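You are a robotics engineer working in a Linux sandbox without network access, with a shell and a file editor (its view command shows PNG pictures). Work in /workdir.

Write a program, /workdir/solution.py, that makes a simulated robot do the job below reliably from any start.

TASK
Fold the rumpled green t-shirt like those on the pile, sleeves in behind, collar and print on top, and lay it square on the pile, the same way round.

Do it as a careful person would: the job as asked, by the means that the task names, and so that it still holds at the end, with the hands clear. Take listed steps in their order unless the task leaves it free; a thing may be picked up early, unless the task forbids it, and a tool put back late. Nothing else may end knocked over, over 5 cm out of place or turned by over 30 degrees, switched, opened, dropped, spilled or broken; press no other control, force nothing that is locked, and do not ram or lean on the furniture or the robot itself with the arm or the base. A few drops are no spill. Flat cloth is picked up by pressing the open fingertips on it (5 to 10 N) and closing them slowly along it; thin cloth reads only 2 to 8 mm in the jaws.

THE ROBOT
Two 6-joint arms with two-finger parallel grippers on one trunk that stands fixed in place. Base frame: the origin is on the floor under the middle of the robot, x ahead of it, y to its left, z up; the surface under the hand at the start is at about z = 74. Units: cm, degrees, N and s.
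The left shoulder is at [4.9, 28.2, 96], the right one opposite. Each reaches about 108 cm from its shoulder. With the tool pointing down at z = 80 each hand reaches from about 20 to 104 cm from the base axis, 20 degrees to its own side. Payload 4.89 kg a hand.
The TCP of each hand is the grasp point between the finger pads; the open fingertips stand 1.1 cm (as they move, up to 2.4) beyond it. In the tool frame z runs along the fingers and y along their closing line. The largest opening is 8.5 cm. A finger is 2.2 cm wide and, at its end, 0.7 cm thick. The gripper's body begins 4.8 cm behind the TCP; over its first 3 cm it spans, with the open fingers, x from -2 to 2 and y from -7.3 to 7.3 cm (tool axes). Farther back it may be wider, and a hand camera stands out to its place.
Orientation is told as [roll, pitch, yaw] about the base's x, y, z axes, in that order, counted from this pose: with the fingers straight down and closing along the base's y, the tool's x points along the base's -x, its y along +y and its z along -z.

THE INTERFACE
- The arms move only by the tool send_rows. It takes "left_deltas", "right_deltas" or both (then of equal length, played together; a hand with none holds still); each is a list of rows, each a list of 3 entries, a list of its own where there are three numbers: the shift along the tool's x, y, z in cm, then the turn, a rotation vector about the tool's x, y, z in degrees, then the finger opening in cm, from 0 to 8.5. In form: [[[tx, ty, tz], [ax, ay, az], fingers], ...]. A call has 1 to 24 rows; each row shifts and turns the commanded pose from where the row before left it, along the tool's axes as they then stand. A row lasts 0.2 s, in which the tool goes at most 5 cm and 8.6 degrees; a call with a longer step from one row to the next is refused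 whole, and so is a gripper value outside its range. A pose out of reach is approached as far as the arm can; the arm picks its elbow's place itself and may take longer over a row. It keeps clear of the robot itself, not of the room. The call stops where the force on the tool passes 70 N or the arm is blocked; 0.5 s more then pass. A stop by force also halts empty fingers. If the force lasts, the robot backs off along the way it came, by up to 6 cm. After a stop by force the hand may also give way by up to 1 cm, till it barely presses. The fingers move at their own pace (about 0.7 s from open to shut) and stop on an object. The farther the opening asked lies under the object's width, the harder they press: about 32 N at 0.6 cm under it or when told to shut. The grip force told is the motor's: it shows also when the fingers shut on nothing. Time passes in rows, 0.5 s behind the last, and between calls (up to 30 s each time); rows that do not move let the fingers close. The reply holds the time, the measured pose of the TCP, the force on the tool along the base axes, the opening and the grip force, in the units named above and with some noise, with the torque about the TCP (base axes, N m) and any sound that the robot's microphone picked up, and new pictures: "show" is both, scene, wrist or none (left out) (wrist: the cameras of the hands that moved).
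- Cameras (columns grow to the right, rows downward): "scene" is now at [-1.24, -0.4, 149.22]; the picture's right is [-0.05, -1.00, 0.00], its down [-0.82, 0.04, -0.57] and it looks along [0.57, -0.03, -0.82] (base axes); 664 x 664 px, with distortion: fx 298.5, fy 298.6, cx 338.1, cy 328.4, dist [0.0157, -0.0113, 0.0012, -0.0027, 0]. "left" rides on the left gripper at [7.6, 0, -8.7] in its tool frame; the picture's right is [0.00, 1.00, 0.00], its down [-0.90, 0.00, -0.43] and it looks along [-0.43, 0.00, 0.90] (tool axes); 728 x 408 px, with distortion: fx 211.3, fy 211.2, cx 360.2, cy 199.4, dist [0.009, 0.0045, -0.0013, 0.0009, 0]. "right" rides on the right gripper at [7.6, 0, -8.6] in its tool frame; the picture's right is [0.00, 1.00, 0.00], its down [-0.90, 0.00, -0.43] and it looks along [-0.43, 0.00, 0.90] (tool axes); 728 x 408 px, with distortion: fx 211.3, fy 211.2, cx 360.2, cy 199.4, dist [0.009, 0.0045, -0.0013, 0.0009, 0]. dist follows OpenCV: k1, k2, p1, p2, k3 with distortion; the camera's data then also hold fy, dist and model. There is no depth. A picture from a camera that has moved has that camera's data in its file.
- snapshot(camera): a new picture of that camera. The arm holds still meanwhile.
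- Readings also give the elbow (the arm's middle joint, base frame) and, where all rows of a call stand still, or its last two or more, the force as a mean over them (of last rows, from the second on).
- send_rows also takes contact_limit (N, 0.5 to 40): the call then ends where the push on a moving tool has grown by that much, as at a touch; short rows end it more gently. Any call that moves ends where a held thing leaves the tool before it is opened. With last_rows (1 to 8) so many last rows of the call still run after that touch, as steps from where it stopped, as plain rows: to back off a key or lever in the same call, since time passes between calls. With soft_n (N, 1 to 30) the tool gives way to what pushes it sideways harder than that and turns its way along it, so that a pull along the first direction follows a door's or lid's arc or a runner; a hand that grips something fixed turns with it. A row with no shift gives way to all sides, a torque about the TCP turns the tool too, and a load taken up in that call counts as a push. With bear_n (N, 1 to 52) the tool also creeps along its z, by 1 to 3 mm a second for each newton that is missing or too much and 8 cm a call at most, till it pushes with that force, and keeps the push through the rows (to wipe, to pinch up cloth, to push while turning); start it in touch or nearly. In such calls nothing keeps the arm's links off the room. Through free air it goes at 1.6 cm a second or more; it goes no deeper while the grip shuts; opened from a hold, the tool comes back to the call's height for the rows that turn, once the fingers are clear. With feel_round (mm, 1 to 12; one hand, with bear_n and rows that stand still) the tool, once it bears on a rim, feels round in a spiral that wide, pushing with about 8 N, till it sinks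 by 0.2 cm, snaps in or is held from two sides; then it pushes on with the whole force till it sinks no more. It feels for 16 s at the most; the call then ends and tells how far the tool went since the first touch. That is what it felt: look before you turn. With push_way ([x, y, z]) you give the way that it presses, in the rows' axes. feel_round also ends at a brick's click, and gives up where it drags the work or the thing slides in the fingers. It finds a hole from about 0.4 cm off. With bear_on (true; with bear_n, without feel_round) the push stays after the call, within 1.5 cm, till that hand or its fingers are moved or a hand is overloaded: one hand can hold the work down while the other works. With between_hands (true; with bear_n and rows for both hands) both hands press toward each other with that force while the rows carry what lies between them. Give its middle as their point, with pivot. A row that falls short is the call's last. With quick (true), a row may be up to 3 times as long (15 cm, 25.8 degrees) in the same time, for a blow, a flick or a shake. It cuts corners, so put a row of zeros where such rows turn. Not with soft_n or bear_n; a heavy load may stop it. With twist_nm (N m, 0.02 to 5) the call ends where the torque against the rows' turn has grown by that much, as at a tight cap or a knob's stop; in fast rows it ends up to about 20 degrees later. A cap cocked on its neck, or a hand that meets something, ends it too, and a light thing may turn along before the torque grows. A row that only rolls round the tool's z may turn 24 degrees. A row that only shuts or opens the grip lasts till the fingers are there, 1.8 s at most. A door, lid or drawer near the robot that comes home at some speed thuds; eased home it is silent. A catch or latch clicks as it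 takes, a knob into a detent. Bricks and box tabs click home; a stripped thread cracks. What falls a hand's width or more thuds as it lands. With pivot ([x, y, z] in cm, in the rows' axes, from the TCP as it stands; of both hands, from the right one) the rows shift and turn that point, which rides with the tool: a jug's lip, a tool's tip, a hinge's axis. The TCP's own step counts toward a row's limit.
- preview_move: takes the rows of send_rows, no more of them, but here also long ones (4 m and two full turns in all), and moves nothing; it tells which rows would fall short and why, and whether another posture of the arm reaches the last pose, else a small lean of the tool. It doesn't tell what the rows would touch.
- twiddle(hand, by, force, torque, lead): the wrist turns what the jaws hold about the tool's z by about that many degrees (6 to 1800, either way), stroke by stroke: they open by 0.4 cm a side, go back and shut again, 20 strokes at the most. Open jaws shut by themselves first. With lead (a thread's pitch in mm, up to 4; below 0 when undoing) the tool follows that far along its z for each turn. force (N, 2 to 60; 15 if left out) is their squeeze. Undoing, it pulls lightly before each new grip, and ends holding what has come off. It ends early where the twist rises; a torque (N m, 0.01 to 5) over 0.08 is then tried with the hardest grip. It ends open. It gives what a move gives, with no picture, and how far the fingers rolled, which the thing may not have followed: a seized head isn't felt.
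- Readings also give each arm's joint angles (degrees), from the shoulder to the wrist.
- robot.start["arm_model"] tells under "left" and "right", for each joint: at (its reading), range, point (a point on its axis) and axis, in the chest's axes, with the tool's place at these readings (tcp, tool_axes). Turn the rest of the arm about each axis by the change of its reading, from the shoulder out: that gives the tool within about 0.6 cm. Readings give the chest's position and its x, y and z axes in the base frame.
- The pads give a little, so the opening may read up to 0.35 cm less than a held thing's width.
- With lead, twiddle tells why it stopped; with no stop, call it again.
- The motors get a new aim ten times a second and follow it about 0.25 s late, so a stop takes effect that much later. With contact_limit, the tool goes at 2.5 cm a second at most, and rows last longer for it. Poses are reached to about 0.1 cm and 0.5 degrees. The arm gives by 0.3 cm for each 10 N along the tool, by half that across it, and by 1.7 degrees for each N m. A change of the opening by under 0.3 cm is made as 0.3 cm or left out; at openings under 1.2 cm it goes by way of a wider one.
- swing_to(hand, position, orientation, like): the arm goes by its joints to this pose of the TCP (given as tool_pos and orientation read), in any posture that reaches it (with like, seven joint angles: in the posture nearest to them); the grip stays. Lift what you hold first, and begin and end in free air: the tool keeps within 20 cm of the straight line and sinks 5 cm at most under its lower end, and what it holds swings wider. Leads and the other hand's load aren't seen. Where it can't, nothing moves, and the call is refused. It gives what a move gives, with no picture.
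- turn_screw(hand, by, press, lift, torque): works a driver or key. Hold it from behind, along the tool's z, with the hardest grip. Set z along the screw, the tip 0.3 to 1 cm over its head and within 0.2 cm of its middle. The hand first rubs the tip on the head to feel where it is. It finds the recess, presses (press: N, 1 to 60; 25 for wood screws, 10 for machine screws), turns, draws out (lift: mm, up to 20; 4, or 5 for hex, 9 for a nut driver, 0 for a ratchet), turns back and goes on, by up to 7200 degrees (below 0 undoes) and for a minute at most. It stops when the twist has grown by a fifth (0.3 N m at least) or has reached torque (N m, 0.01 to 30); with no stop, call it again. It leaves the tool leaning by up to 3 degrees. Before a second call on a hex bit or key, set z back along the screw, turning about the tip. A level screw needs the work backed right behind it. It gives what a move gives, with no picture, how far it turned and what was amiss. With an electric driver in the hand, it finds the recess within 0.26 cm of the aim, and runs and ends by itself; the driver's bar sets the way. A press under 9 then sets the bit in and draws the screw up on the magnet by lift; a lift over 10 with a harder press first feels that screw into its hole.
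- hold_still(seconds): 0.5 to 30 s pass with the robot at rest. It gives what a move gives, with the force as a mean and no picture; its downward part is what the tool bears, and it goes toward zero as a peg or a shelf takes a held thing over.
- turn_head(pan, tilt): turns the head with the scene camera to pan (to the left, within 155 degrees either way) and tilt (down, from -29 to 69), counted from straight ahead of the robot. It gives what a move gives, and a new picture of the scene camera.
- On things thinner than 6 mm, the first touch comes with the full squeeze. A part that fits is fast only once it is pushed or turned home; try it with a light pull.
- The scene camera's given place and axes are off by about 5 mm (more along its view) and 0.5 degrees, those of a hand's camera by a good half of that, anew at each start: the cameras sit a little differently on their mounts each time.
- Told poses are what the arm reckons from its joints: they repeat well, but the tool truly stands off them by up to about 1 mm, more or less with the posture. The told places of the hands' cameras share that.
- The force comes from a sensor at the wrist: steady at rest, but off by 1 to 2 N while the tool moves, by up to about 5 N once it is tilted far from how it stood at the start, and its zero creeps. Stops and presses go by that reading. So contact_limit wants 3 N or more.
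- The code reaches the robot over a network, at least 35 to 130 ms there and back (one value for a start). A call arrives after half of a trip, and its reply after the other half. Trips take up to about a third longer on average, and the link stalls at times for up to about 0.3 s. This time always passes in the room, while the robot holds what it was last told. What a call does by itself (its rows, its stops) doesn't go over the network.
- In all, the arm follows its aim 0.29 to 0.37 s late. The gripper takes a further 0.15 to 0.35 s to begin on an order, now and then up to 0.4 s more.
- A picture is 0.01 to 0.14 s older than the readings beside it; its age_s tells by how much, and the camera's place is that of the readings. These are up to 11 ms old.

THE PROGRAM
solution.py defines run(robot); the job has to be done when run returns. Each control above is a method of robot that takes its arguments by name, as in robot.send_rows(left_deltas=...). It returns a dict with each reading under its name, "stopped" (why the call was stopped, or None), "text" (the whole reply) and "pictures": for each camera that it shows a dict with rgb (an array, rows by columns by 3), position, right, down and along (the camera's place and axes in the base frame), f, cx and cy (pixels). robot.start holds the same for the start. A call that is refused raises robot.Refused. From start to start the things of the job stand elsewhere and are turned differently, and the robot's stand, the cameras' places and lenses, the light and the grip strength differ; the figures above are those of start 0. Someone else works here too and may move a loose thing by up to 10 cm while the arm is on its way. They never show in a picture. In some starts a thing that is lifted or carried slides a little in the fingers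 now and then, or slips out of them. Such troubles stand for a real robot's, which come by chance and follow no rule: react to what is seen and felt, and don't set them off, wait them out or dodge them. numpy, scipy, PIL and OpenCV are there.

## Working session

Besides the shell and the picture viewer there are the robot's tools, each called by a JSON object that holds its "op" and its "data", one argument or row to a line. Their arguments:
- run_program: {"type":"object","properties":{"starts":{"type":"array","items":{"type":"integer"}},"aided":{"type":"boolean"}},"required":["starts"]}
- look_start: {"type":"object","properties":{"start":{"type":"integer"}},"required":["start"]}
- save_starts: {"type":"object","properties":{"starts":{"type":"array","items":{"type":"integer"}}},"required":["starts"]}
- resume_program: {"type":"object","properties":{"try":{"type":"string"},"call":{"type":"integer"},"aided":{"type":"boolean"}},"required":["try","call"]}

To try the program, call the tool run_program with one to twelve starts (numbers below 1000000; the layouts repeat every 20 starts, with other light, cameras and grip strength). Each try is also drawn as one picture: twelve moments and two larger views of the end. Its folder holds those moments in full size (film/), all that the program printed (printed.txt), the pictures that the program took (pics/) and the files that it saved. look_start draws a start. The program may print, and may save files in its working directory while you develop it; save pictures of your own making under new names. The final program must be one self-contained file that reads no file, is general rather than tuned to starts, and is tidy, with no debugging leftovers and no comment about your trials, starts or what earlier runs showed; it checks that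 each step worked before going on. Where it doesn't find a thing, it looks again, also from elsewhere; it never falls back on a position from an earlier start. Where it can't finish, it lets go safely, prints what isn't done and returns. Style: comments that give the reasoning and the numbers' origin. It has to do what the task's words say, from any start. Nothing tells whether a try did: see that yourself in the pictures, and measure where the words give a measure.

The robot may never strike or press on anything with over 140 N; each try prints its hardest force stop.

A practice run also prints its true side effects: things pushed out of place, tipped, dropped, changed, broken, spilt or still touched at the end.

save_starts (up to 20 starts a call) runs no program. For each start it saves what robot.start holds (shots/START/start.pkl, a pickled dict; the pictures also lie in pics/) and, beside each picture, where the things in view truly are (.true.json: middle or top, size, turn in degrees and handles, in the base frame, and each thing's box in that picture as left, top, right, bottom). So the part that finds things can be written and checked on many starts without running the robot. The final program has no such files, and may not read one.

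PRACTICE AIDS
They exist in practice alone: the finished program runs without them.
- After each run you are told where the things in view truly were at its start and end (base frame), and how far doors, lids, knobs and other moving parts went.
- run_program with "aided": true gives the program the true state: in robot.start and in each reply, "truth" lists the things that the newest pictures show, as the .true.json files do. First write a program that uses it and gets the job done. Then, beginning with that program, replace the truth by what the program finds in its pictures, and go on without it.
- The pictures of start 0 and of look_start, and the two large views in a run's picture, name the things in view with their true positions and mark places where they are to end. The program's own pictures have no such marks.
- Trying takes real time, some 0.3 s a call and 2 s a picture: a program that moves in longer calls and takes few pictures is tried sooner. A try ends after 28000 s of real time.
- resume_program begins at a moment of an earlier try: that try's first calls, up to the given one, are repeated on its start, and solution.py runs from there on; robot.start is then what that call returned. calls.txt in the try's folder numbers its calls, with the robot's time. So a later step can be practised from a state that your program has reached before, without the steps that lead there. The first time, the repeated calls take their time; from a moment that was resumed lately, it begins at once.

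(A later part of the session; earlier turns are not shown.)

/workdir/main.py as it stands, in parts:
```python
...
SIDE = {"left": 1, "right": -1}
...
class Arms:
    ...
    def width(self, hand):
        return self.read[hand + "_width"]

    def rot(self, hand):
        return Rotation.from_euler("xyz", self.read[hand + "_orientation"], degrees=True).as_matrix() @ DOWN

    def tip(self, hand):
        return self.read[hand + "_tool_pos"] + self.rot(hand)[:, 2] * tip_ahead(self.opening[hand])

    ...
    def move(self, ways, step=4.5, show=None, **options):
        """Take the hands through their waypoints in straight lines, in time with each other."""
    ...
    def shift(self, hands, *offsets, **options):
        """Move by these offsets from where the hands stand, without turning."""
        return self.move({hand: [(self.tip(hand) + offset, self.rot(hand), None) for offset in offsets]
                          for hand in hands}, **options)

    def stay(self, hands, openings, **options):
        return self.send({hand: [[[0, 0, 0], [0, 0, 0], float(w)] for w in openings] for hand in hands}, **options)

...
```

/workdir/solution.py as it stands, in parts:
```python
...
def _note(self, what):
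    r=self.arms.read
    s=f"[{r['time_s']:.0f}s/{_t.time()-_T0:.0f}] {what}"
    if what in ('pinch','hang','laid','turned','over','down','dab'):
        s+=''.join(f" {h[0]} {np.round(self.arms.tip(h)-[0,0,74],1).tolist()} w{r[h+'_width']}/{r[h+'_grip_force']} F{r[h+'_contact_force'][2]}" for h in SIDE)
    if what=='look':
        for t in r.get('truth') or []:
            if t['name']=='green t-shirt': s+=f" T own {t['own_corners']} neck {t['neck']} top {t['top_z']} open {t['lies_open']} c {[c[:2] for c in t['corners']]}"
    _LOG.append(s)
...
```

View /workdir/v/s.png

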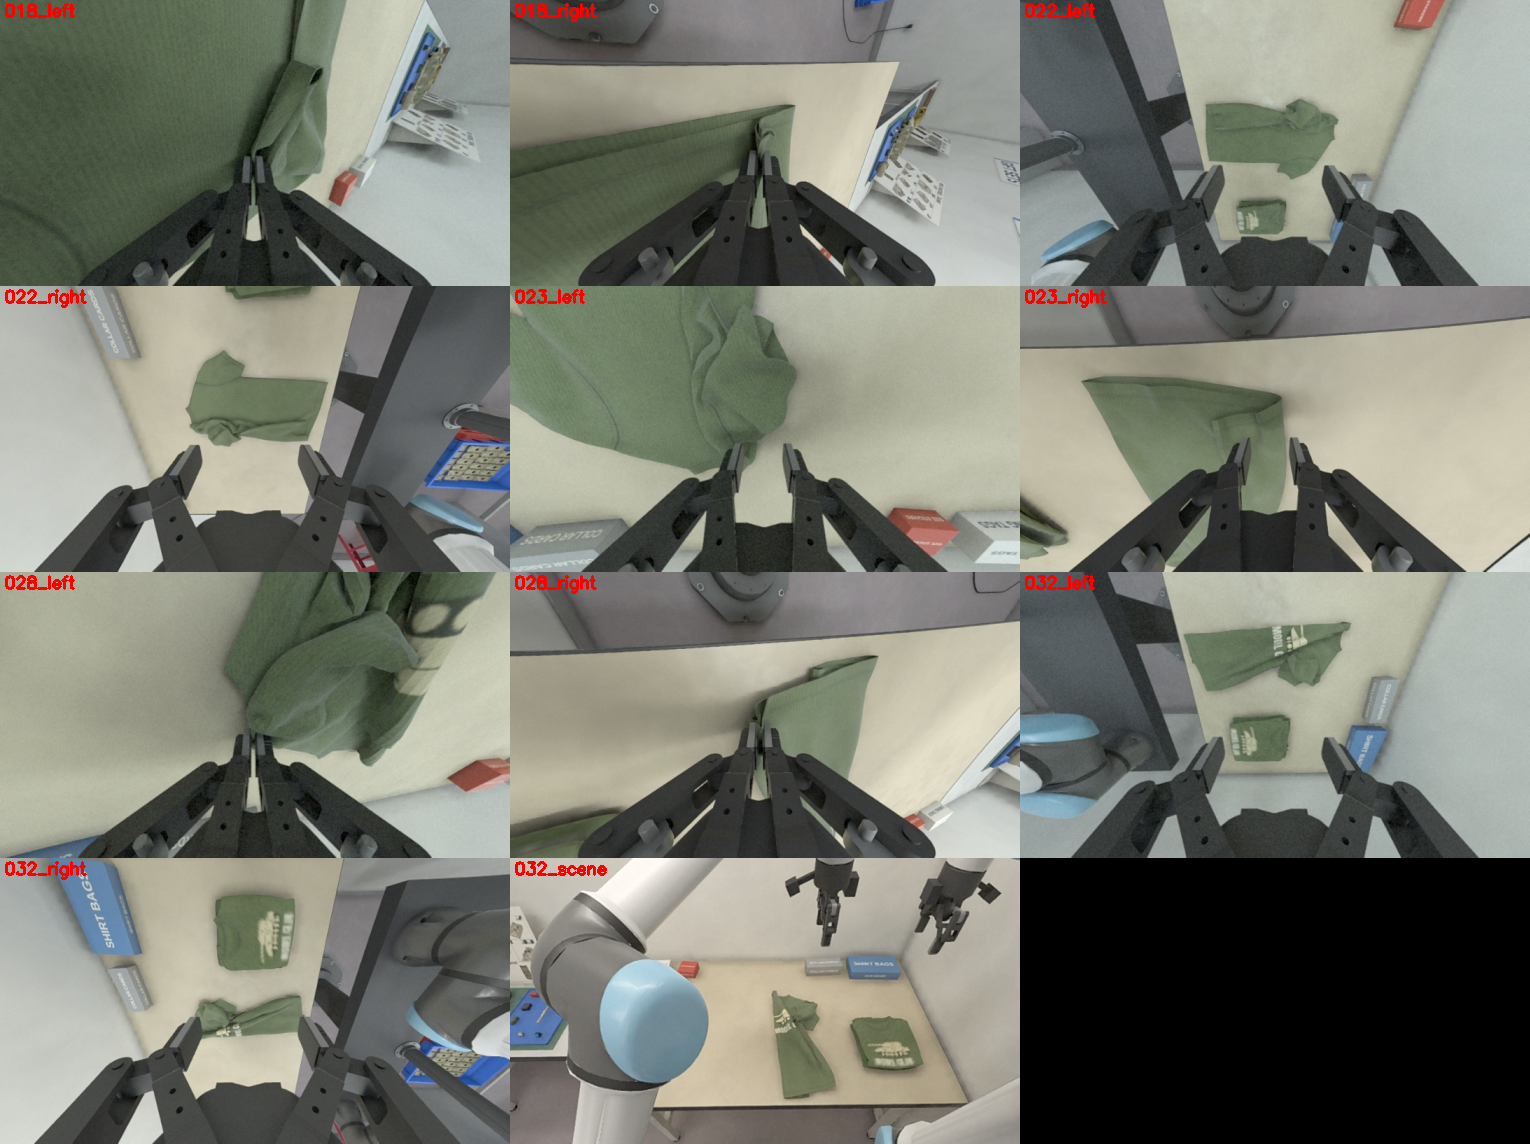

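```bash
cd /workdir && sed -n 12,20p runs/011_start39/calls.txt; cat > x.py <<'E'


def run(robot):
    a=Arms(robot); a.opening={h:0. for h in SIDE}
    def rep(t): print(t,[ (np.round(a.tip(h)-[0,0,74],1).tolist(),a.width(h),a.read[h+'_contact_force']) for h in ['left']])
    a.stay(SIDE,[2.5],show='wrist'); rep('open')
    a.move({h:[(a.tip(h)-5*a.rot(h)[:,2],a.rot(h),None)] for h in SIDE},show='wrist'); rep('back')
    a.shift(SIDE,(0,0,4),show='wrist'); rep('up')
    a.stay(SIDE,[8.5],show='wrist'); rep('wide')
    a.shift(SIDE,(0,0,4),show='both'); rep('up')
E
cat main.py x.py > solution.py
```

```text
12 42.3 s send_rows
13 52.0 s send_rows
14 55.1 s send_rows
15 56.7 s send_rows
16 58.2 s send_rows
17 61.3 s send_rows
18 65.2 s send_rows
19 67.0 s send_rows
20 75.7 s send_rows
```

```bash
cd /workdir && ls && cat main.py
```

```text
dev.py
e.py
fake.py
fin.py
fin2.py
h0.py
kin.py
lib0.py
log.txt
main.py
mk.sh
mont.py
pics
runs
sheet.py
shots
solution.py
start0
t.py
t2.out
t2.py
tools.py
v
vis0.py
wm.py
x.py
"""Fold the rumpled t-shirt and lay it on the pile.

The shirt lies back up with its collar away from the robot. It is
  1. lifted by both shoulders and drawn out flat,
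  2. folded in on the left, sleeve and all,
  3. rolled over onto its right sleeve, which leaves a strip with the print up,
  4. pinched across its middle, so that it hangs in half, and laid on the pile.
Before each step the robot looks, and what it sees decides which step is due.
Units are cm, degrees and N. On a shirt, u runs from the hem to the collar and v to the left.
"""
import math

import cv2
import numpy as np
from scipy.spatial.transform import Rotation

TABLE = 74.0
SIDE = {"left": 1, "right": -1}

# The left half of the flat shirt's outline (u, v), measured from above: hem, armpit, cuff,
# sleeve tip, shoulder seam, foot and point of the collar.
HEM, ARMPIT, CUFF, TIP = (0, 17.3), (28.5, 17.5), (27.8, 21.3), (36.3, 26.9)
SEAM, NECK, COLLAR = (43, 15), (46, 7), (47.7, 5.9)

K = dict(reach=11.8, out=15, inset=5.0)


class Trouble(Exception):
    """A step did not go as planned."""


# ---------------------------------------------------------------- geometry

def unit(angle):
    return np.array([math.cos(math.radians(angle)), math.sin(math.radians(angle))])


class Frame:
    """Coordinates (u, v) on the table: an origin and the compass angle of u."""

    def __init__(self, origin, angle):
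        self.origin, self.angle = np.array(origin, float), angle
        self.axes = np.array([unit(angle), unit(angle + 90)])

    def uv(self, xy):
        return (np.asarray(xy)[..., :2] - self.origin) @ self.axes.T

    def xy(self, u, v):
        return self.origin + np.array([u, v]) @ self.axes


DOWN = np.diag([-1.0, 1.0, -1.0])


def leaned(lean, way):
    """The turn that swings hanging fingertips by `lean` toward the compass angle `way`."""
    return Rotation.from_rotvec(np.append(unit(way - 90), 0) * lean, degrees=True).as_matrix()


def fingers_down(yaw):
    return Rotation.from_euler("z", yaw, degrees=True).as_matrix() @ DOWN


def tip_ahead(opening):
    """How far the fingertips stand beyond the TCP: 2.4 when shut, 1.1 when open, on an arc."""
    return 2.4 - 5.3 * (1 - math.sqrt(1 - ((opening / 2 - 0.5) / 5.7) ** 2))


def reaches(hand, tip, rot):
    """Whether upper arm and forearm (82 cm together) can span this pose with a bent elbow.

    From the arm's model: it swings about an upright axis at (6, +-42) in a plane 13.3 cm aside
    from the wrist, which lies 26.6 cm behind the shut fingertips and 10 cm from the forearm's end.
    """
    wrist = tip - 26.6 * rot[:, 2] - [6, 42 * SIDE[hand], 96]
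    aside = math.asin(13.3 / max(math.hypot(*wrist[:2]), 14))
    out = np.append(unit(math.degrees(math.atan2(wrist[1], wrist[0]) + SIDE[hand] * aside)), 0)
    link = np.cross(rot[:, 2], [-out[1], out[0], 0])
    wrist -= 10 * link / np.linalg.norm(link)
    return math.hypot(wrist @ out, wrist[2]) <= 79.5


def within_reach(hand, tip, rot):
    """The orientation, leaned away from the shoulder just as far as the reach demands."""
    way = math.degrees(math.atan2(tip[1] - 42 * SIDE[hand], tip[0] - 6))
    for lean in range(55):
        if reaches(hand, tip, leaned(lean, way) @ rot):
            return leaned(lean, way) @ rot
    raise Trouble(f"the {hand} hand cannot reach {np.round(tip)}")


def at(xy, height, rot, opening=None):
    """A waypoint: the fingertips `height` over the table. No opening: the grip stays."""
    return np.array([xy[0], xy[1], TABLE + height]), rot, opening


# ---------------------------------------------------------------- moving

class Arms:
    def __init__(self, robot):
        self.robot, self.read = robot, dict(robot.start)
        self.opening = {hand: min(self.width(hand), 8.5) for hand in SIDE}

    def width(self, hand):
        return self.read[hand + "_width"]

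    def rot(self, hand):
        return Rotation.from_euler("xyz", self.read[hand + "_orientation"], degrees=True).as_matrix() @ DOWN

    def tip(self, hand):
        return self.read[hand + "_tool_pos"] + self.rot(hand)[:, 2] * tip_ahead(self.opening[hand])

    def send(self, rows, **options):
        try:
            reply = self.robot.send_rows(**{hand + "_deltas": r for hand, r in rows.items()}, **options)
        except self.robot.Refused as why:
            raise Trouble(f"a move was refused: {why}")
        self.read.update(reply)
        self.opening.update({hand: r[-1][2] for hand, r in rows.items()})
        if reply["stopped"] and "contact_limit" not in options:
            raise Trouble(reply["stopped"])
        return reply.get("pictures")

    def move(self, ways, step=4.5, show=None, **options):
        """Take the hands through their waypoints in straight lines, in time with each other."""
        now = {hand: (np.array(self.read[hand + "_tool_pos"]), self.rot(hand)) for hand in ways}
        opening = dict(self.opening)
        rows = {hand: [] for hand in ways}
        for goals in zip(*ways.values()):
            legs, count = {}, 1
            for hand, (tip, rot, wanted) in zip(ways, goals):
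                opening[hand] = opening[hand] if wanted is None else float(wanted)
                rot = within_reach(hand, tip, rot)
                tcp = tip - rot[:, 2] * tip_ahead(opening[hand])
                shift, turn = tcp - now[hand][0], Rotation.from_matrix(now[hand][1].T @ rot).as_rotvec(degrees=True)
                # A row may hold 5 cm and 8.6 degrees.
                count = max(count, math.ceil(np.linalg.norm(shift) / step), math.ceil(np.linalg.norm(turn) / 8.4))
                legs[hand], now[hand] = (now[hand][1], shift, turn), (tcp, rot)
            for hand, (rot, shift, turn) in legs.items():
                for i in range(count):
                    axes = rot @ Rotation.from_rotvec(turn * i / count, degrees=True).as_matrix()
                    rows[hand].append([(shift @ axes / count).tolist(), (turn / count).tolist(), opening[hand]])
        total = len(next(iter(rows.values())))
        for part in np.array_split(np.arange(total), math.ceil(total / 24)):
            if show and part[-1] == total - 1:
                options["show"] = show
            pictures = self.send({hand: r[part[0]:part[-1] + 1] for hand, r in rows.items()}, **options)
        for hand in ways:
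            if math.dist(self.read[hand + "_tool_pos"], now[hand][0]) > 2:
                raise Trouble(f"the {hand} hand fell short: {self.read['text'][:400]}")
        return pictures

    def shift(self, hands, *offsets, **options):
        """Move by these offsets from where the hands stand, without turning."""
        return self.move({hand: [(self.tip(hand) + offset, self.rot(hand), None) for offset in offsets]
                          for hand in hands}, **options)

    def stay(self, hands, openings, **options):
        return self.send({hand: [[[0, 0, 0], [0, 0, 0], float(w)] for w in openings] for hand in hands}, **options)

    def check_grip(self, hands):
        """Cloth reads 0.2 to 0.8 cm in the jaws, and empty jaws read 0."""
        for hand in hands:
            if self.width(hand) < 0.1:
                raise Trouble(f"the {hand} hand holds no cloth")

    def release(self, hands):
        """Open a little and draw the fingers out lengthwise, so that they take no cloth along."""
        self.stay(hands, [2.5])
        self.move({hand: [(self.tip(hand) - 5 * self.rot(hand)[:, 2] + [0, 0, up], self.rot(hand), None)
                          for up in (0, 8)] for hand in hands})


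def together(*poses):
    """Turn poses for several hands into a list of waypoints for each hand."""
    return {hand: [pose[hand] for pose in poses] for hand in poses[0]}


# ---------------------------------------------------------------- seeing

PX = 5  # Pixels to a cm in the plan of the table; the cameras give 3 to 5.
CORNER = np.array([10.0, -80.0])
GRID = np.dstack(np.meshgrid(np.arange(10, 105, 1 / PX), np.arange(-80, 65, 1 / PX), indexing="ij"))


def in_plan(picture, image, z):
    """An image of this camera laid on the plane at height z, and where the camera sees that plane."""
    ray = np.dstack([GRID, np.full(GRID.shape[:2], z)]) - picture["position"]
    depth = np.maximum(ray @ picture["along"], 1e-3)
    x, y = np.clip(ray @ picture["right"] / depth, -3, 3), np.clip(ray @ picture["down"] / depth, -3, 3)
    k1, k2, p1, p2, k3 = picture.get("dist", np.zeros(5))
    r2 = x * x + y * y
    scale = 1 + r2 * (k1 + r2 * (k2 + r2 * k3))
    col = picture["f"] * (x * scale + 2 * p1 * x * y + p2 * (r2 + 2 * x * x)) + picture["cx"]
    row = picture.get("fy", picture["f"]) * (y * scale + p1 * (r2 + 2 * y * y) + 2 * p2 * x * y) + picture["cy"]
    height, width = image.shape
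    seen = (r2 < 4) & (col > 1) & (col < width - 2) & (row > 1) & (row < height - 2)
    if height < width:
        seen &= row < 215  # A hand's camera has the fingers in its picture from row 222 on.
    return cv2.remap(image, col.astype("f4"), row.astype("f4"), cv2.INTER_LINEAR), seen


def greenness(picture):
    """Above 0 on green cloth, and not on its print.

    Ratios of colours ignore shade. 2 log G - log R - log B is 0.4 to 0.55 on the cloth, by the
    camera's cast, and 0.38 less on the table, so the bar is set from the cloth in the picture.
    The other terms rule out blue things and the print, which is nearly twice as light.
    """
    r, g, b = np.log(cv2.GaussianBlur(picture["rgb"].astype("f4"), (0, 0), 0.8) + 6).transpose(2, 0, 1)
    green, yellow = 2 * g - r - b, g - b
    sure = (green > 0.32) & (yellow > 0.2) & (g > 3.8)
    if sure.sum() < 300:
        return np.full_like(g, -1)
    return np.minimum.reduce([green - np.median(green[sure]) + 0.21, 2 * (yellow - np.median(yellow[sure]) + 0.18),
                              0.6 * (np.median(g[sure]) + 0.38 - g)]).astype("f4")


def green_plan(pictures, z):
    """Where there is green at height z, and where the hands' cameras saw.

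    Both hands have to agree, which trims what a raised part hides from one of them. The scene
    camera is coarser and less well placed, so it only fills in what they don't see.
    """
    score = np.full(GRID.shape[:2], np.inf, "f4")
    for hand in SIDE.keys() & pictures.keys():
        green, seen = in_plan(pictures[hand], greenness(pictures[hand]), z)
        score[seen] = np.minimum(score, green)[seen]
    close = np.isfinite(score)
    score[~close] = -1
    if "scene" in pictures:
        green, seen = in_plan(pictures["scene"], greenness(pictures["scene"]), z)
        score[seen & ~close] = green[seen & ~close]
    mask = (cv2.GaussianBlur(score, (0, 0), 1) > 0).astype("u1")
    return cv2.morphologyEx(mask, cv2.MORPH_OPEN, np.ones((3, 3), "u1")), close


class Patch:
    """One piece of cloth in the plan: its outline, its points and those of a print on it."""

    def __init__(self, contour, green):
        self.outline = contour[:, 0, ::-1] / PX + CORNER
        self.mask = cv2.drawContours(np.zeros_like(green), [contour], -1, 1, -1)
        # On a folded shirt the print runs up to the fold, so it is sought within the hull.
        hull = cv2.drawContours(np.zeros_like(green), [cv2.convexHull(contour)], -1, 1, -1)
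        self.print = GRID[cv2.erode(hull, np.ones((3 * PX, 3 * PX), "u1")) > green]
        self.points = GRID[self.mask > 0]
        self.middle, self.area = GRID[hull > 0].mean(0), len(self.points) / PX ** 2
        self.shows_print = len(self.print) / PX ** 2 > 25  # The whole print covers about 75 cm2.

    def edges(self, frame, us):
        """The right and the left edge (v) at each of these u; nan where there is no cloth."""
        u, v = frame.uv(self.points).T
        cuts = [v[abs(u - line) < 0.3] for line in us]
        return np.array([(cut.min(), cut.max()) if len(cut) else (np.nan, np.nan) for cut in cuts]).T

    def box(self):
        """The frame in the middle of the tightest rectangle round it, and that one's length and width."""
        angle = (cv2.minAreaRect(self.outline.astype("f4"))[2] + 45) % 90 - 45
        uv = Frame((0, 0), angle).uv(self.outline)
        return Frame(Frame((0, 0), angle).xy(*(uv.max(0) + uv.min(0)) / 2), angle), np.ptp(uv, axis=0)

    def length(self, frame):
        return frame.uv(self.points)[:, 0].max()

    def frame(self, upto):
        """The frame in the middle of the near edge, along the sides from there up to u = `upto`."""
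        frame, us = Frame(self.middle, 0), np.arange(3.0, upto)
        for _ in range(4):
            u, v = frame.uv(self.points).T
            frame = Frame(frame.xy(np.percentile(u[abs(v) < 5], 0.3), 0), frame.angle)
            middles = self.edges(frame, us).mean(0)
            slope, offset = fit_line(us, middles)
            frame = Frame(frame.xy(0, offset), frame.angle + math.degrees(math.atan(slope)))
        return frame


def fit_line(us, vs):
    """Slope and offset by medians, which a tucked corner or a bulge doesn't sway."""
    us, vs = us[np.isfinite(vs)], vs[np.isfinite(vs)]
    if len(us) < 4:
        raise Trouble("the cloth has no clear edges")
    i, j = np.triu_indices(len(us), len(us) // 3)
    slope = np.median((vs[j] - vs[i]) / (us[j] - us[i]))
    return slope, np.median(vs - slope * us)


def patches(green):
    contours = cv2.findContours(green, cv2.RETR_EXTERNAL, cv2.CHAIN_APPROX_NONE)[0]
    return [Patch(contour, green) for contour in contours if cv2.contourArea(contour) > 250 * PX ** 2]


def table_edge(picture):
    """The x of the table's near edge: the sharpest step from its dark face up to its light top."""
    light, seen = in_plan(picture, np.log(picture["rgb"].mean(2, dtype="f4") + 6), TABLE)
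    profile = np.median(light[:35 * PX, seen[:35 * PX].all(0)], axis=1)
    return CORNER[0] + (np.argmax(profile[PX:] - profile[:-PX]) + PX / 2) / PX


def along(line, distances, closed=False):
    """The points at these distances along a line of points."""
    line = np.vstack([line, line[:1]]) if closed else np.array(line, float)
    run = np.append(0, np.cumsum(np.linalg.norm(np.diff(line, axis=0), axis=1)))
    distances = np.mod(distances, run[-1]) if closed else distances
    return np.stack([np.interp(distances, run, line[:, k]) for k in (0, 1)], -1)


def find_sleeves(shirt):
    """For each hand, the shirt's frame as that sleeve has it and how badly it fits (rms, cm).

    The flat sleeve's outline, from 7 cm down the cuff over the tip to near the collar, is tried at
    every place of the seen outline. A corner of the hem can look alike, so the two are chosen as a
    pair: from tip to tip over the collar it is 60 cm, give or take what a rumple hides or adds.
    """
    outline = cv2.approxPolyDP(shirt.outline.astype("f4"), 0.3, True)
    outline = outline[::1 if cv2.contourArea(outline, True) < 0 else -1, 0]  # Clockwise.
    around = cv2.arcLength(outline, True)
    tips, offsets, fits = np.arange(0, around, 0.2), np.arange(-7.0, 20), {}
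    for hand, side in SIDE.items():
        model = along(np.array([CUFF, TIP, SEAM, NECK]) * [1, side], math.dist(CUFF, TIP) + offsets) @ [1, 1j]
        seen = along(outline, tips[:, None] + side * offsets, closed=True) @ [1, 1j]
        a, b = model - model.mean(), seen - seen.mean(1, keepdims=True)
        turn = np.exp(1j * np.angle(b @ a.conj()))
        misfit = np.sqrt(np.mean(abs(b - turn[:, None] * a) ** 2, axis=1))
        fits[hand] = seen.mean(1) - turn * model.mean(), np.degrees(np.angle(turn)), misfit
    apart = (tips - tips[:, None]) % around
    cost = fits["left"][2][:, None] + fits["right"][2] + 0.1 * np.maximum(abs(apart - 60) - 6, 0)
    best = np.unravel_index(cost.argmin(), cost.shape)
    return {hand: (Frame([origin[i].real, origin[i].imag], angle[i]), misfit[i])
            for i, (hand, (origin, angle, misfit)) in zip(best, fits.items())}


# ---------------------------------------------------------------- the job

class Job:
    def __init__(self, robot):
        self.arms = Arms(robot)
        self.pile = self.shirt = self.green = self.edge = None
        self.pile_height = 4.1

    def note(self, what):
        pass

    def look(self, left, right):
        """Look down from 42 cm over these places. The cameras stand out sideways, so that the
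        wide side of their pictures takes in the shirt's whole length."""
        pictures = self.arms.move({hand: [at((min(max(x, 42), 64), y), 41, fingers_down(-90 * SIDE[hand]), 8.5)]
                                   for hand, (x, y) in zip(SIDE, (left, right))}, step=4.9, show="both")
        self.note("look")
        return pictures

    def survey(self, left, right):
        pictures = self.look(left, right)
        self.green, _ = green_plan(pictures, TABLE + 0.4)
        found = [p for p in patches(self.green) if abs(p.middle[1]) < 58]
        piles = [p for p in patches(green_plan(pictures, TABLE + self.pile_height - 1)[0])
                 if p.shows_print and all(abs(p.box()[1] - 23) < 6)]
        if piles:
            self.pile = piles[0]
        if self.pile is None:
            raise Trouble("the pile is not to be seen")
        found = [p for p in found if math.dist(p.middle, self.pile.middle) > 12]
        if not found:
            raise Trouble("the shirt is not to be seen")
        self.shirt = max(found, key=lambda p: p.area)
        if self.edge is None:
            self.edge = table_edge(pictures["scene"])
        return pictures

    def survey_shirt(self, middle):
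        return self.survey(np.add(middle, (0, 13)), np.add(middle, (0, -13)))

    def check_unmoved(self, pictures, spots):
        """Compare what the hovering hands see around their spots with the last look from above."""
        green, seen = green_plan(pictures, TABLE + 0.4)
        disc = cv2.getStructuringElement(cv2.MORPH_ELLIPSE, (4 * PX + 1,) * 2)  # 2 cm of play.
        changed = (green > cv2.dilate(self.green, disc)) | (green < cv2.erode(self.green, disc))
        seen &= np.any([np.linalg.norm(GRID - xy, axis=2) < 13 for xy in spots], axis=0)
        seen &= np.linalg.norm(GRID - self.pile.middle, axis=2) > 21  # The tall pile seems to shift.
        self.note(f"changed {np.sum(changed & seen) / PX ** 2}")
        if np.sum(changed & seen) / PX ** 2 > 25:
            raise Trouble("the shirt has been moved")

    def pinch(self, spots, opening):
        """Press the open fingertips on the cloth and close them slowly. spots: hand -> (xy, rot)."""
        arms = self.arms
        hover = {hand: [at(xy, height, rot, opening) for height in (14, 7)] for hand, (xy, rot) in spots.items()}
        self.check_unmoved(arms.move(hover, step=4.9, show="wrist"), [xy for xy, _ in spots.values()])
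        arms.move({hand: [at(xy, 1, rot)] for hand, (xy, rot) in spots.items()}, step=2)
        arms.stay(spots, [opening] * 3 + list(np.arange(opening - 0.4, 0.1, -0.4)) + [0, 0], bear_n=7.5)
        self.note("pinch")
        arms.check_grip(spots)

    def spread(self):
        """Lift the shirt by its shoulders till it hangs free, and draw it out along the table."""
        arms, spots = self.arms, {}
        slope = math.degrees(math.atan2(SEAM[0] - TIP[0], TIP[1] - SEAM[1]))
        u, v = along([TIP, SEAM, NECK], K["reach"]) - 1.2 * unit(slope)
        for hand, (frame, misfit) in find_sleeves(self.shirt).items():
            side = SIDE[hand]
            self.note(f"sleeve {hand} {frame.angle:.0f} {misfit:.2f} {frame.xy(TIP[0], side * TIP[1])}")
            outward = frame.angle + side * slope
            spots[hand] = frame.xy(u, side * v), fingers_down(outward - side * 90)
        self.pinch(spots, 3.6)

        hem = max(self.edge + 4.5, 30)
        y, x = max(self.pile.middle[1] + 45, 4), hem + u

        def hands(x, height, back=0, toe=0, out=0):
            return {hand: at((x, y + side * (v + 1)), height,
                             leaned(back, 180) @ leaned(out, side * 90) @ fingers_down(side * (toe - 90)))
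                    for hand, side in SIDE.items()}

        start = max(hem - 12, 20)
        arms.move(together({hand: at(xy, 8, rot) for hand, (xy, rot) in spots.items()},
                           hands(start + 16, 30), hands(start, 47, 15)), show="scene")
        self.note("hang")
        arms.check_grip(SIDE)
        out = K["out"]
        way = [hands(x - 11, 10, 20, 10, out), hands(x - 2, 7, 25, 18, out), hands(x - 3.5, 3.5, 25, 20, out),
               hands(x - 4, 1.3, 25, 20, out), hands(x, 1.2, 25, 20)]
        arms.move(together(hands(start + 7, 40, 15), *way), step=4, show="both")
        self.note("laid")
        arms.release(SIDE)
        return hem + 24, y

    def turn_over(self, frame, folds, lean, bulge, end_height):
        """Carry the pinched edge over to the right. folds: hand -> (v of the hinge, length, further).

        Straight up to over the hinge and straight down again keeps the cloth just slack, so the
        rest is not dragged along; a little of the arc (bulge) takes up most of that slack.
        """
        arms, ways = self.arms, {}
        for hand, (hinge, length, further) in folds.items():
            u, v = frame.uv(arms.tip(hand))
            ways[hand] = []
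            for t in np.linspace(0, 1, 13)[1:]:
                across = length * ((1 - bulge) * (1 - 2 * t) + bulge * math.cos(math.pi * t))
                up = length * ((1 - bulge) * (1 - abs(1 - 2 * t)) + bulge * math.sin(math.pi * t))
                across += (v - hinge - length) * max(0, 1 - 3 * t) - further * max(0, 2 * t - 1)
                rot = leaned(lean * np.clip(2 * t - 0.6, 0, 1), frame.angle + 90) @ arms.rot(hand)
                ways[hand].append(at(frame.xy(u, hinge + across), up + 0.3 + end_height * t, rot))
        arms.move(ways, show="wrist")
        self.note("turned")
        arms.check_grip(folds)
        arms.release(folds)

    def fold_left(self, frame):
        """Fold the left side in: one hand takes the sleeve's tip, the other the side by the hem."""
        points = frame.uv(self.shirt.points)
        tip = points[np.argmax(points @ unit(82))]
        edges = {"left": (tip[0] - 0.6, tip[1] - 0.3), "right": (3, self.shirt.edges(frame, [3])[1, 0])}
        self.pinch({hand: (frame.xy(u, v - 1.2), fingers_down(frame.angle)) for hand, (u, v) in edges.items()}, 3.6)
        self.turn_over(frame, {"left": (9.6, edges["left"][1] - 3 - 9.6, 1.0),
                               "right": (9.2 + 1.1, edges["right"][1] - 3 - 9.2, 0.5)}, 40, 0.15, 1.5)
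        return frame.xy(24, -3)

    def roll(self, frame):
        """Turn the body over onto its right sleeve, which brings the print up."""
        us = np.arange(2.0, 42)
        line = np.poly1d(fit_line(us, self.shirt.edges(frame, us)[1]))
        self.pinch({hand: (frame.xy(u, line(u) - 1.2), fingers_down(frame.angle))
                    for hand, u in (("left", 39), ("right", 4))}, 3.6)
        self.turn_over(frame, {"left": (-9.6, line(39) - 3 + 9.6, 0), "right": (-10.2, line(4) - 3 + 10.2, 2.2)},
                       20, 0.1, 2)
        return frame.xy(24, -19)

    def stack(self, frame):
        """Pinch the strip across its middle, so that it hangs in half, and lay that on the pile."""
        arms, top = self.arms, self.pile_height
        pile, size = self.pile.box()
        self.note(f"pile {pile.origin.round(1)} {pile.angle:.1f} {size.round(1)} {self.pile.middle.round(1)}")
        u, v = frame.uv(self.shirt.points).T
        u = np.median(u[abs(v) < 2]) + 0.3
        right, left = np.median(self.shirt.edges(frame, [u - 2, u, u + 2]), axis=1)
        half = (left - right) / 2 - K["inset"]

        def hands(frame, u, height, forward=0, v=0):
            return {hand: at(frame.xy(u, v + side * half), height, leaned(forward, frame.angle)
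                             @ leaned(aside[hand], frame.angle - 90) @ fingers_down(frame.angle - 90 * side))
                    for hand, side in SIDE.items()}

        aside = {"left": max(12, math.degrees(math.asin((17.5 - 2 * half) / 26.6))), "right": 0}
        while aside["left"] < 24 and not reaches("left", *hands(pile, 13.5, top + 20.5, 40)["left"][:2]):
            aside["left"] += 2
        self.note(f"aside {aside} u {u:.1f}")
        grip = hands(frame, u, 0, v=(left + right) / 2)
        self.pinch({hand: (tip[:2], rot) for hand, (tip, rot, _) in grip.items()}, 6.0)
        arms.move(together(*(hands(frame, u, height, v=(left + right) / 2) for height in (8, 29))), step=3, show="scene")
        arms.check_grip(SIDE)
        forward = next((f for f in (20, 30) if reaches("left", *hands(pile, 13.5, top + 20.5, f)["left"][:2])), 40)
        arms.move(together(hands(pile, 13.5, top + 25, forward)), step=3, show="both")
        self.note("over")
        arms.check_grip(SIDE)
        arms.move(together(hands(pile, 13.5, top + 20.5, forward), hands(pile, 7.5, top + 19.5, forward),
                           hands(pile, 0, top + 14.5, forward / 2), hands(pile, -6, top + 7, 5),
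                           hands(pile, -9.7, top + 1.8)), step=2.5)
        self.note("down")
        arms.stay(SIDE, [3])
        arms.move(together(hands(pile, -12.6, top + 2.8), hands(pile, -13.1, top + 6), hands(pile, -13.1, top + 12)), step=2)
        self.look(pile.xy(0, 20), pile.xy(0, -2))
        self.inspect(pile)

    def inspect(self, pile):
        pass

    def do(self):
        self.arms.robot.turn_head(pan=0, tilt=55)
        self.survey((54, 14), (54, -18))
        for attempt in range(2):
            middle = self.spread()
            self.survey_shirt(middle)
            frame = self.shirt.frame(25)
            right, left = self.shirt.edges(frame, np.arange(2.0, 25))
            self.note(f"flat {frame.origin.round(1)} {frame.angle:.1f} L {self.shirt.length(frame):.1f} {right.round(1)[::4]} {left.round(1)[::4]}")
            if abs(self.shirt.length(frame) - COLLAR[0]) < 2 and np.all(abs(left - right - 2 * HEM[1]) < 3):
                break
        self.survey_shirt(self.fold_left(frame))
        us = np.arange(2.0, 25)
        slope, offset = fit_line(us, self.shirt.edges(frame, us)[0])
        frame = Frame(frame.xy(0, offset + HEM[1]), frame.angle + math.degrees(math.atan(slope)))
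        self.note(f"half {frame.origin.round(1)} {frame.angle:.1f} {self.shirt.edges(frame, np.arange(2, 45, 6)).round(1).tolist()}")
        middle = self.roll(frame)
        self.survey(middle + (0, 0), self.pile.middle + (0, 4))
        frame = self.shirt.frame(42)
        self.note(f"strip {frame.origin.round(1)} {frame.angle:.1f} L {self.shirt.length(frame):.1f} print {frame.uv(self.shirt.print).mean(0).round(1)} "
                  f"{np.diff(self.shirt.edges(frame, np.arange(2, 45, 6)), axis=0).round(1).tolist()}")
        self.stack(frame)


def run(robot):
    Job(robot).do()
```

```bash
cd /workdir && cat x.py; echo ------; cat dev.py; echo ------; cat mk.sh; echo -----; cat tools.py; echo ----; cat sheet.py; echo ----; cat wm.py; echo ---; cat fin2.py
```

```text
def run(robot):
    a=Arms(robot); a.opening={h:0. for h in SIDE}
    def rep(t): print(t,[ (np.round(a.tip(h)-[0,0,74],1).tolist(),a.width(h),a.read[h+'_contact_force']) for h in ['left']])
    a.stay(SIDE,[2.5],show='wrist'); rep('open')
    a.move({h:[(a.tip(h)-5*a.rot(h)[:,2],a.rot(h),None)] for h in SIDE},show='wrist'); rep('back')
    a.shift(SIDE,(0,0,4),show='wrist'); rep('up')
    a.stay(SIDE,[8.5],show='wrist'); rep('wide')
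    a.shift(SIDE,(0,0,4),show='both'); rep('up')
------


# ---- development harness
import time as _t
_IDS={0: 56.35, 1: 50.59, 2: 67.77, 3: 58.87, 4: 55.5, 5: 54.82, 6: 60.36, 7: 65.46, 8: 59.37, 9: 55.72, 10: 65.35, 11: 52.73, 12: 70.62, 13: 57.47, 14: 65.18, 15: 66.61, 16: 66.57, 17: 52.75, 18: 54.16, 19: 58.88}
def _note(self, what):
    r=self.arms.read
    s=f"[{r['time_s']:.0f}s/{_t.time()-_T0:.0f}] {what}"
    if what in ('pinch','hang','laid','turned','over','down','dab'):
        s+=''.join(f" {h[0]} {np.round(self.arms.tip(h)-[0,0,74],1).tolist()} w{r[h+'_width']}/{r[h+'_grip_force']} F{r[h+'_contact_force'][2]}" for h in SIDE)
    if what=='look':
        for t in r.get('truth') or []:
            if t['name']=='green t-shirt': s+=f" T own {t['own_corners']} neck {t['neck']} top {t['top_z']} open {t['lies_open']} c {[c[:2] for c in t['corners']]}"
    _LOG.append(s)
Job.note=_note
def _inspect(self,pile):
    a=self.arms; rot=leaned(60,-90)@fingers_down(0); xy=pile.xy(4.6,31)
    a.move({'left':[at(xy,25,fingers_down(0),0),at(xy,15,rot),at(xy,5,rot)]},show='wrist')
    a.move({'left':[at(xy,15,rot),at(xy,25,fingers_down(0))]})
Job.inspect=_inspect
_run=run
def run(robot):
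    global _T0,_LOG
    _T0=_t.time(); _LOG=[]
    x=robot.start['left_tool_pos'][0]
    i=min(_IDS,key=lambda i:abs(_IDS[i]-x))
    K.update(VARIANTS.get(i,{}))
    _LOG.append(f"layout {i} {VARIANTS.get(i)}")
    try: _run(robot)
    except Exception:
        import traceback; _LOG.append(traceback.format_exc()[-900:]); print(_LOG[-1][-200:])
    open('log.txt','w').write('\n'.join(_LOG)+'\n')
------
#!/bin/bash
(cat main.py; echo "VARIANTS=$1"; cat dev.py) > solution.py
python -c "import ast;ast.parse(open('/workdir/solution.py').read())" && echo built
-----
import pickle, cv2, numpy as np, json
def project(pic,P):
    d=np.asarray(P,float)-np.asarray(pic['position'])
    z=d@np.asarray(pic['along']); z=np.where(z>1e-3,z,np.nan)
    x=d@np.asarray(pic['right'])/z; y=d@np.asarray(pic['down'])/z
    k1,k2,p1,p2,k3=pic.get('dist',[0]*5)
    r2=x*x+y*y; s=1+k1*r2+k2*r2*r2+k3*r2**3
    xd=x*s+2*p1*x*y+p2*(r2+2*x*x); yd=y*s+p1*(r2+2*y*y)+2*p2*x*y
    bad=~(r2<5)
    u=pic['f']*xd+pic['cx']; v=pic.get('fy',pic['f'])*yd+pic['cy']
    return np.where(bad,-1e4,u),np.where(bad,-1e4,v)
def ortho(pic,z=74.2,xr=(10,100),yr=(-70,60),s=8,grid=True):
    xs=xr[1]-np.arange(int((xr[1]-xr[0])*s))/s; ys=yr[1]-np.arange(int((yr[1]-yr[0])*s))/s
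    X,Y=np.meshgrid(xs,ys,indexing='ij')
    u,v=project(pic,np.stack([X,Y,np.full_like(X,z)],-1))
    im=cv2.remap(np.ascontiguousarray(pic['rgb'][:,:,::-1]),u.astype('f4'),v.astype('f4'),cv2.INTER_CUBIC)
    if grid:
        ov=im.copy()
        for x in range(int(np.ceil(xr[0]/10))*10,int(xr[1])+1,10):
            r=int((xr[1]-x)*s); cv2.line(ov,(0,r),(im.shape[1],r),(255,255,255),1); cv2.putText(im,str(x),(2,r-2),0,.4,(255,0,0),1); cv2.putText(ov,str(x),(2,r-2),0,.4,(255,0,0),1)
        for y in range(int(np.ceil(yr[0]/10))*10,int(yr[1])+1,10):
            c=int((yr[1]-y)*s); cv2.line(ov,(c,0),(c,im.shape[0]),(255,255,255),1); cv2.putText(im,str(y),(c+2,12),0,.4,(255,0,0),1); cv2.putText(ov,str(y),(c+2,12),0,.4,(255,0,0),1)
        im=cv2.addWeighted(im,.75,ov,.25,0)
    return im
def loadpic(path):
    p=json.load(open(path.replace('.png','.json')))
    p={k:(np.array(v) if isinstance(v,list) else v) for k,v in p.items()}
    p['rgb']=cv2.imread(path)[:,:,::-1].copy(); return p
def start(i): return pickle.load(open(f'/workdir/shots/{i}/start.pkl','rb'))
def gam(im,g=0.7): return (255*(im/255.)**g).astype('u1')
def tile(ims,n):
    ims=list(ims)
    while len(ims)%n: ims.append(ims[0]*0)
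    return np.vstack([np.hstack(ims[i:i+n]) for i in range(0,len(ims),n)])
----
import sys,glob,cv2,numpy as np
from tools import *
# usage: sheet.py run cols scale names...
run,cols,sc=sys.argv[1],int(sys.argv[2]),float(sys.argv[3])
d=glob.glob(f'/workdir/runs/{run}*')[0]
ims=[]
for n in sys.argv[4:]:
    for f in sorted(glob.glob(f'{d}/pics/{n}.png') or glob.glob(f'{d}/{n}.png')):
        im=gam(cv2.imread(f),.65)
        if im.shape[:2]==(664,664): im=cv2.resize(im[100:436,32:632],(728,408),interpolation=cv2.INTER_CUBIC)
        else: im=cv2.resize(im,(728,408))
        im=cv2.resize(im,None,fx=sc,fy=sc,interpolation=cv2.INTER_AREA if sc<1 else cv2.INTER_CUBIC)
        cv2.putText(im,f.split('/')[-1][:-4],(4,16),0,.55,(0,0,255),2); ims.append(im)
cv2.imwrite('/workdir/v/s.png',tile(ims,cols))
----
import sys,glob,re,cv2,numpy as np
from tools import *
# usage: wm.py run starts looks cam z xr yr scale : ortho views of the n-th "look" (pictures with all three cameras and open fingers high up)
def looks(d):
    out=[]
    for f in sorted(glob.glob(d+'/pics/*_left.png')):
        n=f[:-9]
        if n.endswith('000'): continue
        try: a=json.load(open(n+'_left.json')); b=json.load(open(n+'_right.json')); json.load(open(n+'_scene.json'))
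        except Exception: continue
        if a['position'][2]>120 and b['position'][2]>120: out.append(n)
    return out
def rd(run,s): return glob.glob(f'/workdir/runs/{run}_start{s}')[0]
def L(n): return {k:loadpic(n+'_'+k+'.png') for k in('left','right','scene')}
if __name__=='__main__':
    run=sys.argv[1]; starts=eval(sys.argv[2]+','); idx=eval(sys.argv[3]+','); cams=sys.argv[4].split(','); z=float(sys.argv[5]); xr=eval(sys.argv[6]); yr=eval(sys.argv[7]); sc=float(sys.argv[8]); cols=int(sys.argv[9])
    ims=[]
    for i in idx:
      for cam in cams:
        for s in starts:
            ls=looks(rd(run,s))
            try:
                im=gam(ortho(loadpic(ls[i]+f'_{cam}.png'),z=z,xr=xr,yr=yr,s=sc),.6); cv2.putText(im,f'{s}:{ls[i][-3:]}{cam[0]}',(25,30),0,.6,(0,0,255),2)
            except IndexError: im=np.zeros((int((xr[1]-xr[0])*sc),int((yr[1]-yr[0])*sc),3),'u1')
            ims.append(im)
    cv2.imwrite('/workdir/v/a.png',tile(ims,cols))
---
from fin import *
# usage: fin2.py run starts idx -> strip, plan of the end from the right wrist, and the side view
run=sys.argv[1]; starts=eval(sys.argv[2]+','); i=int(sys.argv[3]); sc=7; rows=[[],[],[]]
for s in starts:
    c=pile_xy(s); ls=looks(rd(run,s)); xr=(c[0]-19,c[0]+19); yr=(c[1]-18,c[1]+18)
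    im=gam(ortho(loadpic(ls[i]+'_right.png'),z=79.2,xr=xr,yr=yr,s=sc,grid=False),.55)[:37*sc,:35*sc]
    for q in np.array([[12.2,10.75],[12.2,-10.75],[-12.2,-10.75],[-12.2,10.75]])@np.array([[1,.0175],[-.0175,1]]): cv2.circle(im,(int((18-q[1])*sc),int((19-q[0])*sc)),2,(0,0,255),-1)
    cv2.putText(im,f'{s}',(4,14),0,.5,(0,0,255),1); rows[1].append(im)
    p=loadpic(ls[i-1]+'_left.png'); x0=max(c[0]-22.4+4.5,30)-5
    rows[0].append(gam(ortho(p,z=75,xr=(x0,x0+57),yr=(-34,1),s=sc*1.0,grid=False),.55)[:57*sc,:35*sc])
    f=ls[i][:-3]+f'{int(ls[i][-3:])+1:03d}_left.png'
    try:
        p=loadpic(f); X,Z=np.meshgrid(c[0]-17.5+np.arange(35*sc)/sc,86-np.arange(14*sc)/sc)
        u,v=project(p,np.dstack([X,X*0+c[1]+8,Z])); im=gam(cv2.remap(np.ascontiguousarray(p['rgb'][:,:,::-1]),u.astype('f4'),v.astype('f4'),cv2.INTER_CUBIC),.55)
        for z in(78.1,82): cv2.line(im,(0,int((86-z)*sc)),(12,int((86-z)*sc)),(0,0,255),1)
    except Exception: im=np.zeros((14*sc,35*sc,3),'u1')
    rows[2].append(im)
cv2.imwrite('/workdir/v/a.png',np.vstack([np.hstack(r) for r in rows]))
```

{"op": "resume_program", "data": {
  "try": "011_start39",
  "call": 14
}}

```text
start 39: the program ran to its end; ended at 64 s after 5 calls; force stops 0; side effects: club tee is still touched; picture: runs/012_start39/film.png
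truly, at the start (base frame, cm): green t-shirt middle [57.3, 1.4, 74.9], its own corners (two of the hem, then the upper outer ends) [[45.6, -1.6, 74.2], [42.2, 20.1, 74.3], [80.4, 16.7, 74.2], [45.3, -15.8, 74.1]], the middle of its top edge [72.8, -11.3, 74.2], 68% lying open; folded green t-shirt middle [53.4, -42.8, 77.1], turned -89.0 degrees; folded green t-shirt middle [54.2, -42.3, 75.0], turned -91.0 degrees; box of size stickers middle [96.4, 36.5, 75.7], turned -97.0 degrees; box of collar cards middle [96.4, -25.5, 76.5], turned -87.0 degrees
truly, at the end (base frame, cm): green t-shirt middle [59.6, 1.0, 76.3], its own corners (two of the hem, then the upper outer ends) [[33.4, -10.6, 75.1], [36.3, 4.8, 75.7], [73.6, 2.4, 90.7], [68.3, -16.6, 74.1]], the middle of its top edge [81.5, 4.6, 74.2], 65% lying open; box of collar cards middle [96.4, -25.5, 76.5], turned -87.0 degrees
open [([72.2, 2.3, 1.5], 2.45, [0.8, 2.2, -1.2])]
back [([72.2, -0.9, 5.1], 2.45, [1.0, 2.1, -1.2])]
up [([72.2, -0.8, 9.3], 2.45, [0.1, 2.3, -1.4])]
wide [([72.1, -1.6, 10.2], 8.51, [0.5, 1.7, -1.1])]
up [([72.1, -1.6, 14.2], 8.51, [0.5, 1.5, -1.4])]
```

```bash
cd /workdir && ls runs/012_start39/pics | grep png | tr '\n' ' ' && python sheet.py 012_start39 2 1 '*_left'
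```

```text
021_left.png 021_right.png 022_left.png 022_right.png 023_left.png 023_right.png 025_left.png 025_right.png 026_left.png 026_right.png 027_left.png 027_right.png 027_scene.png 
```

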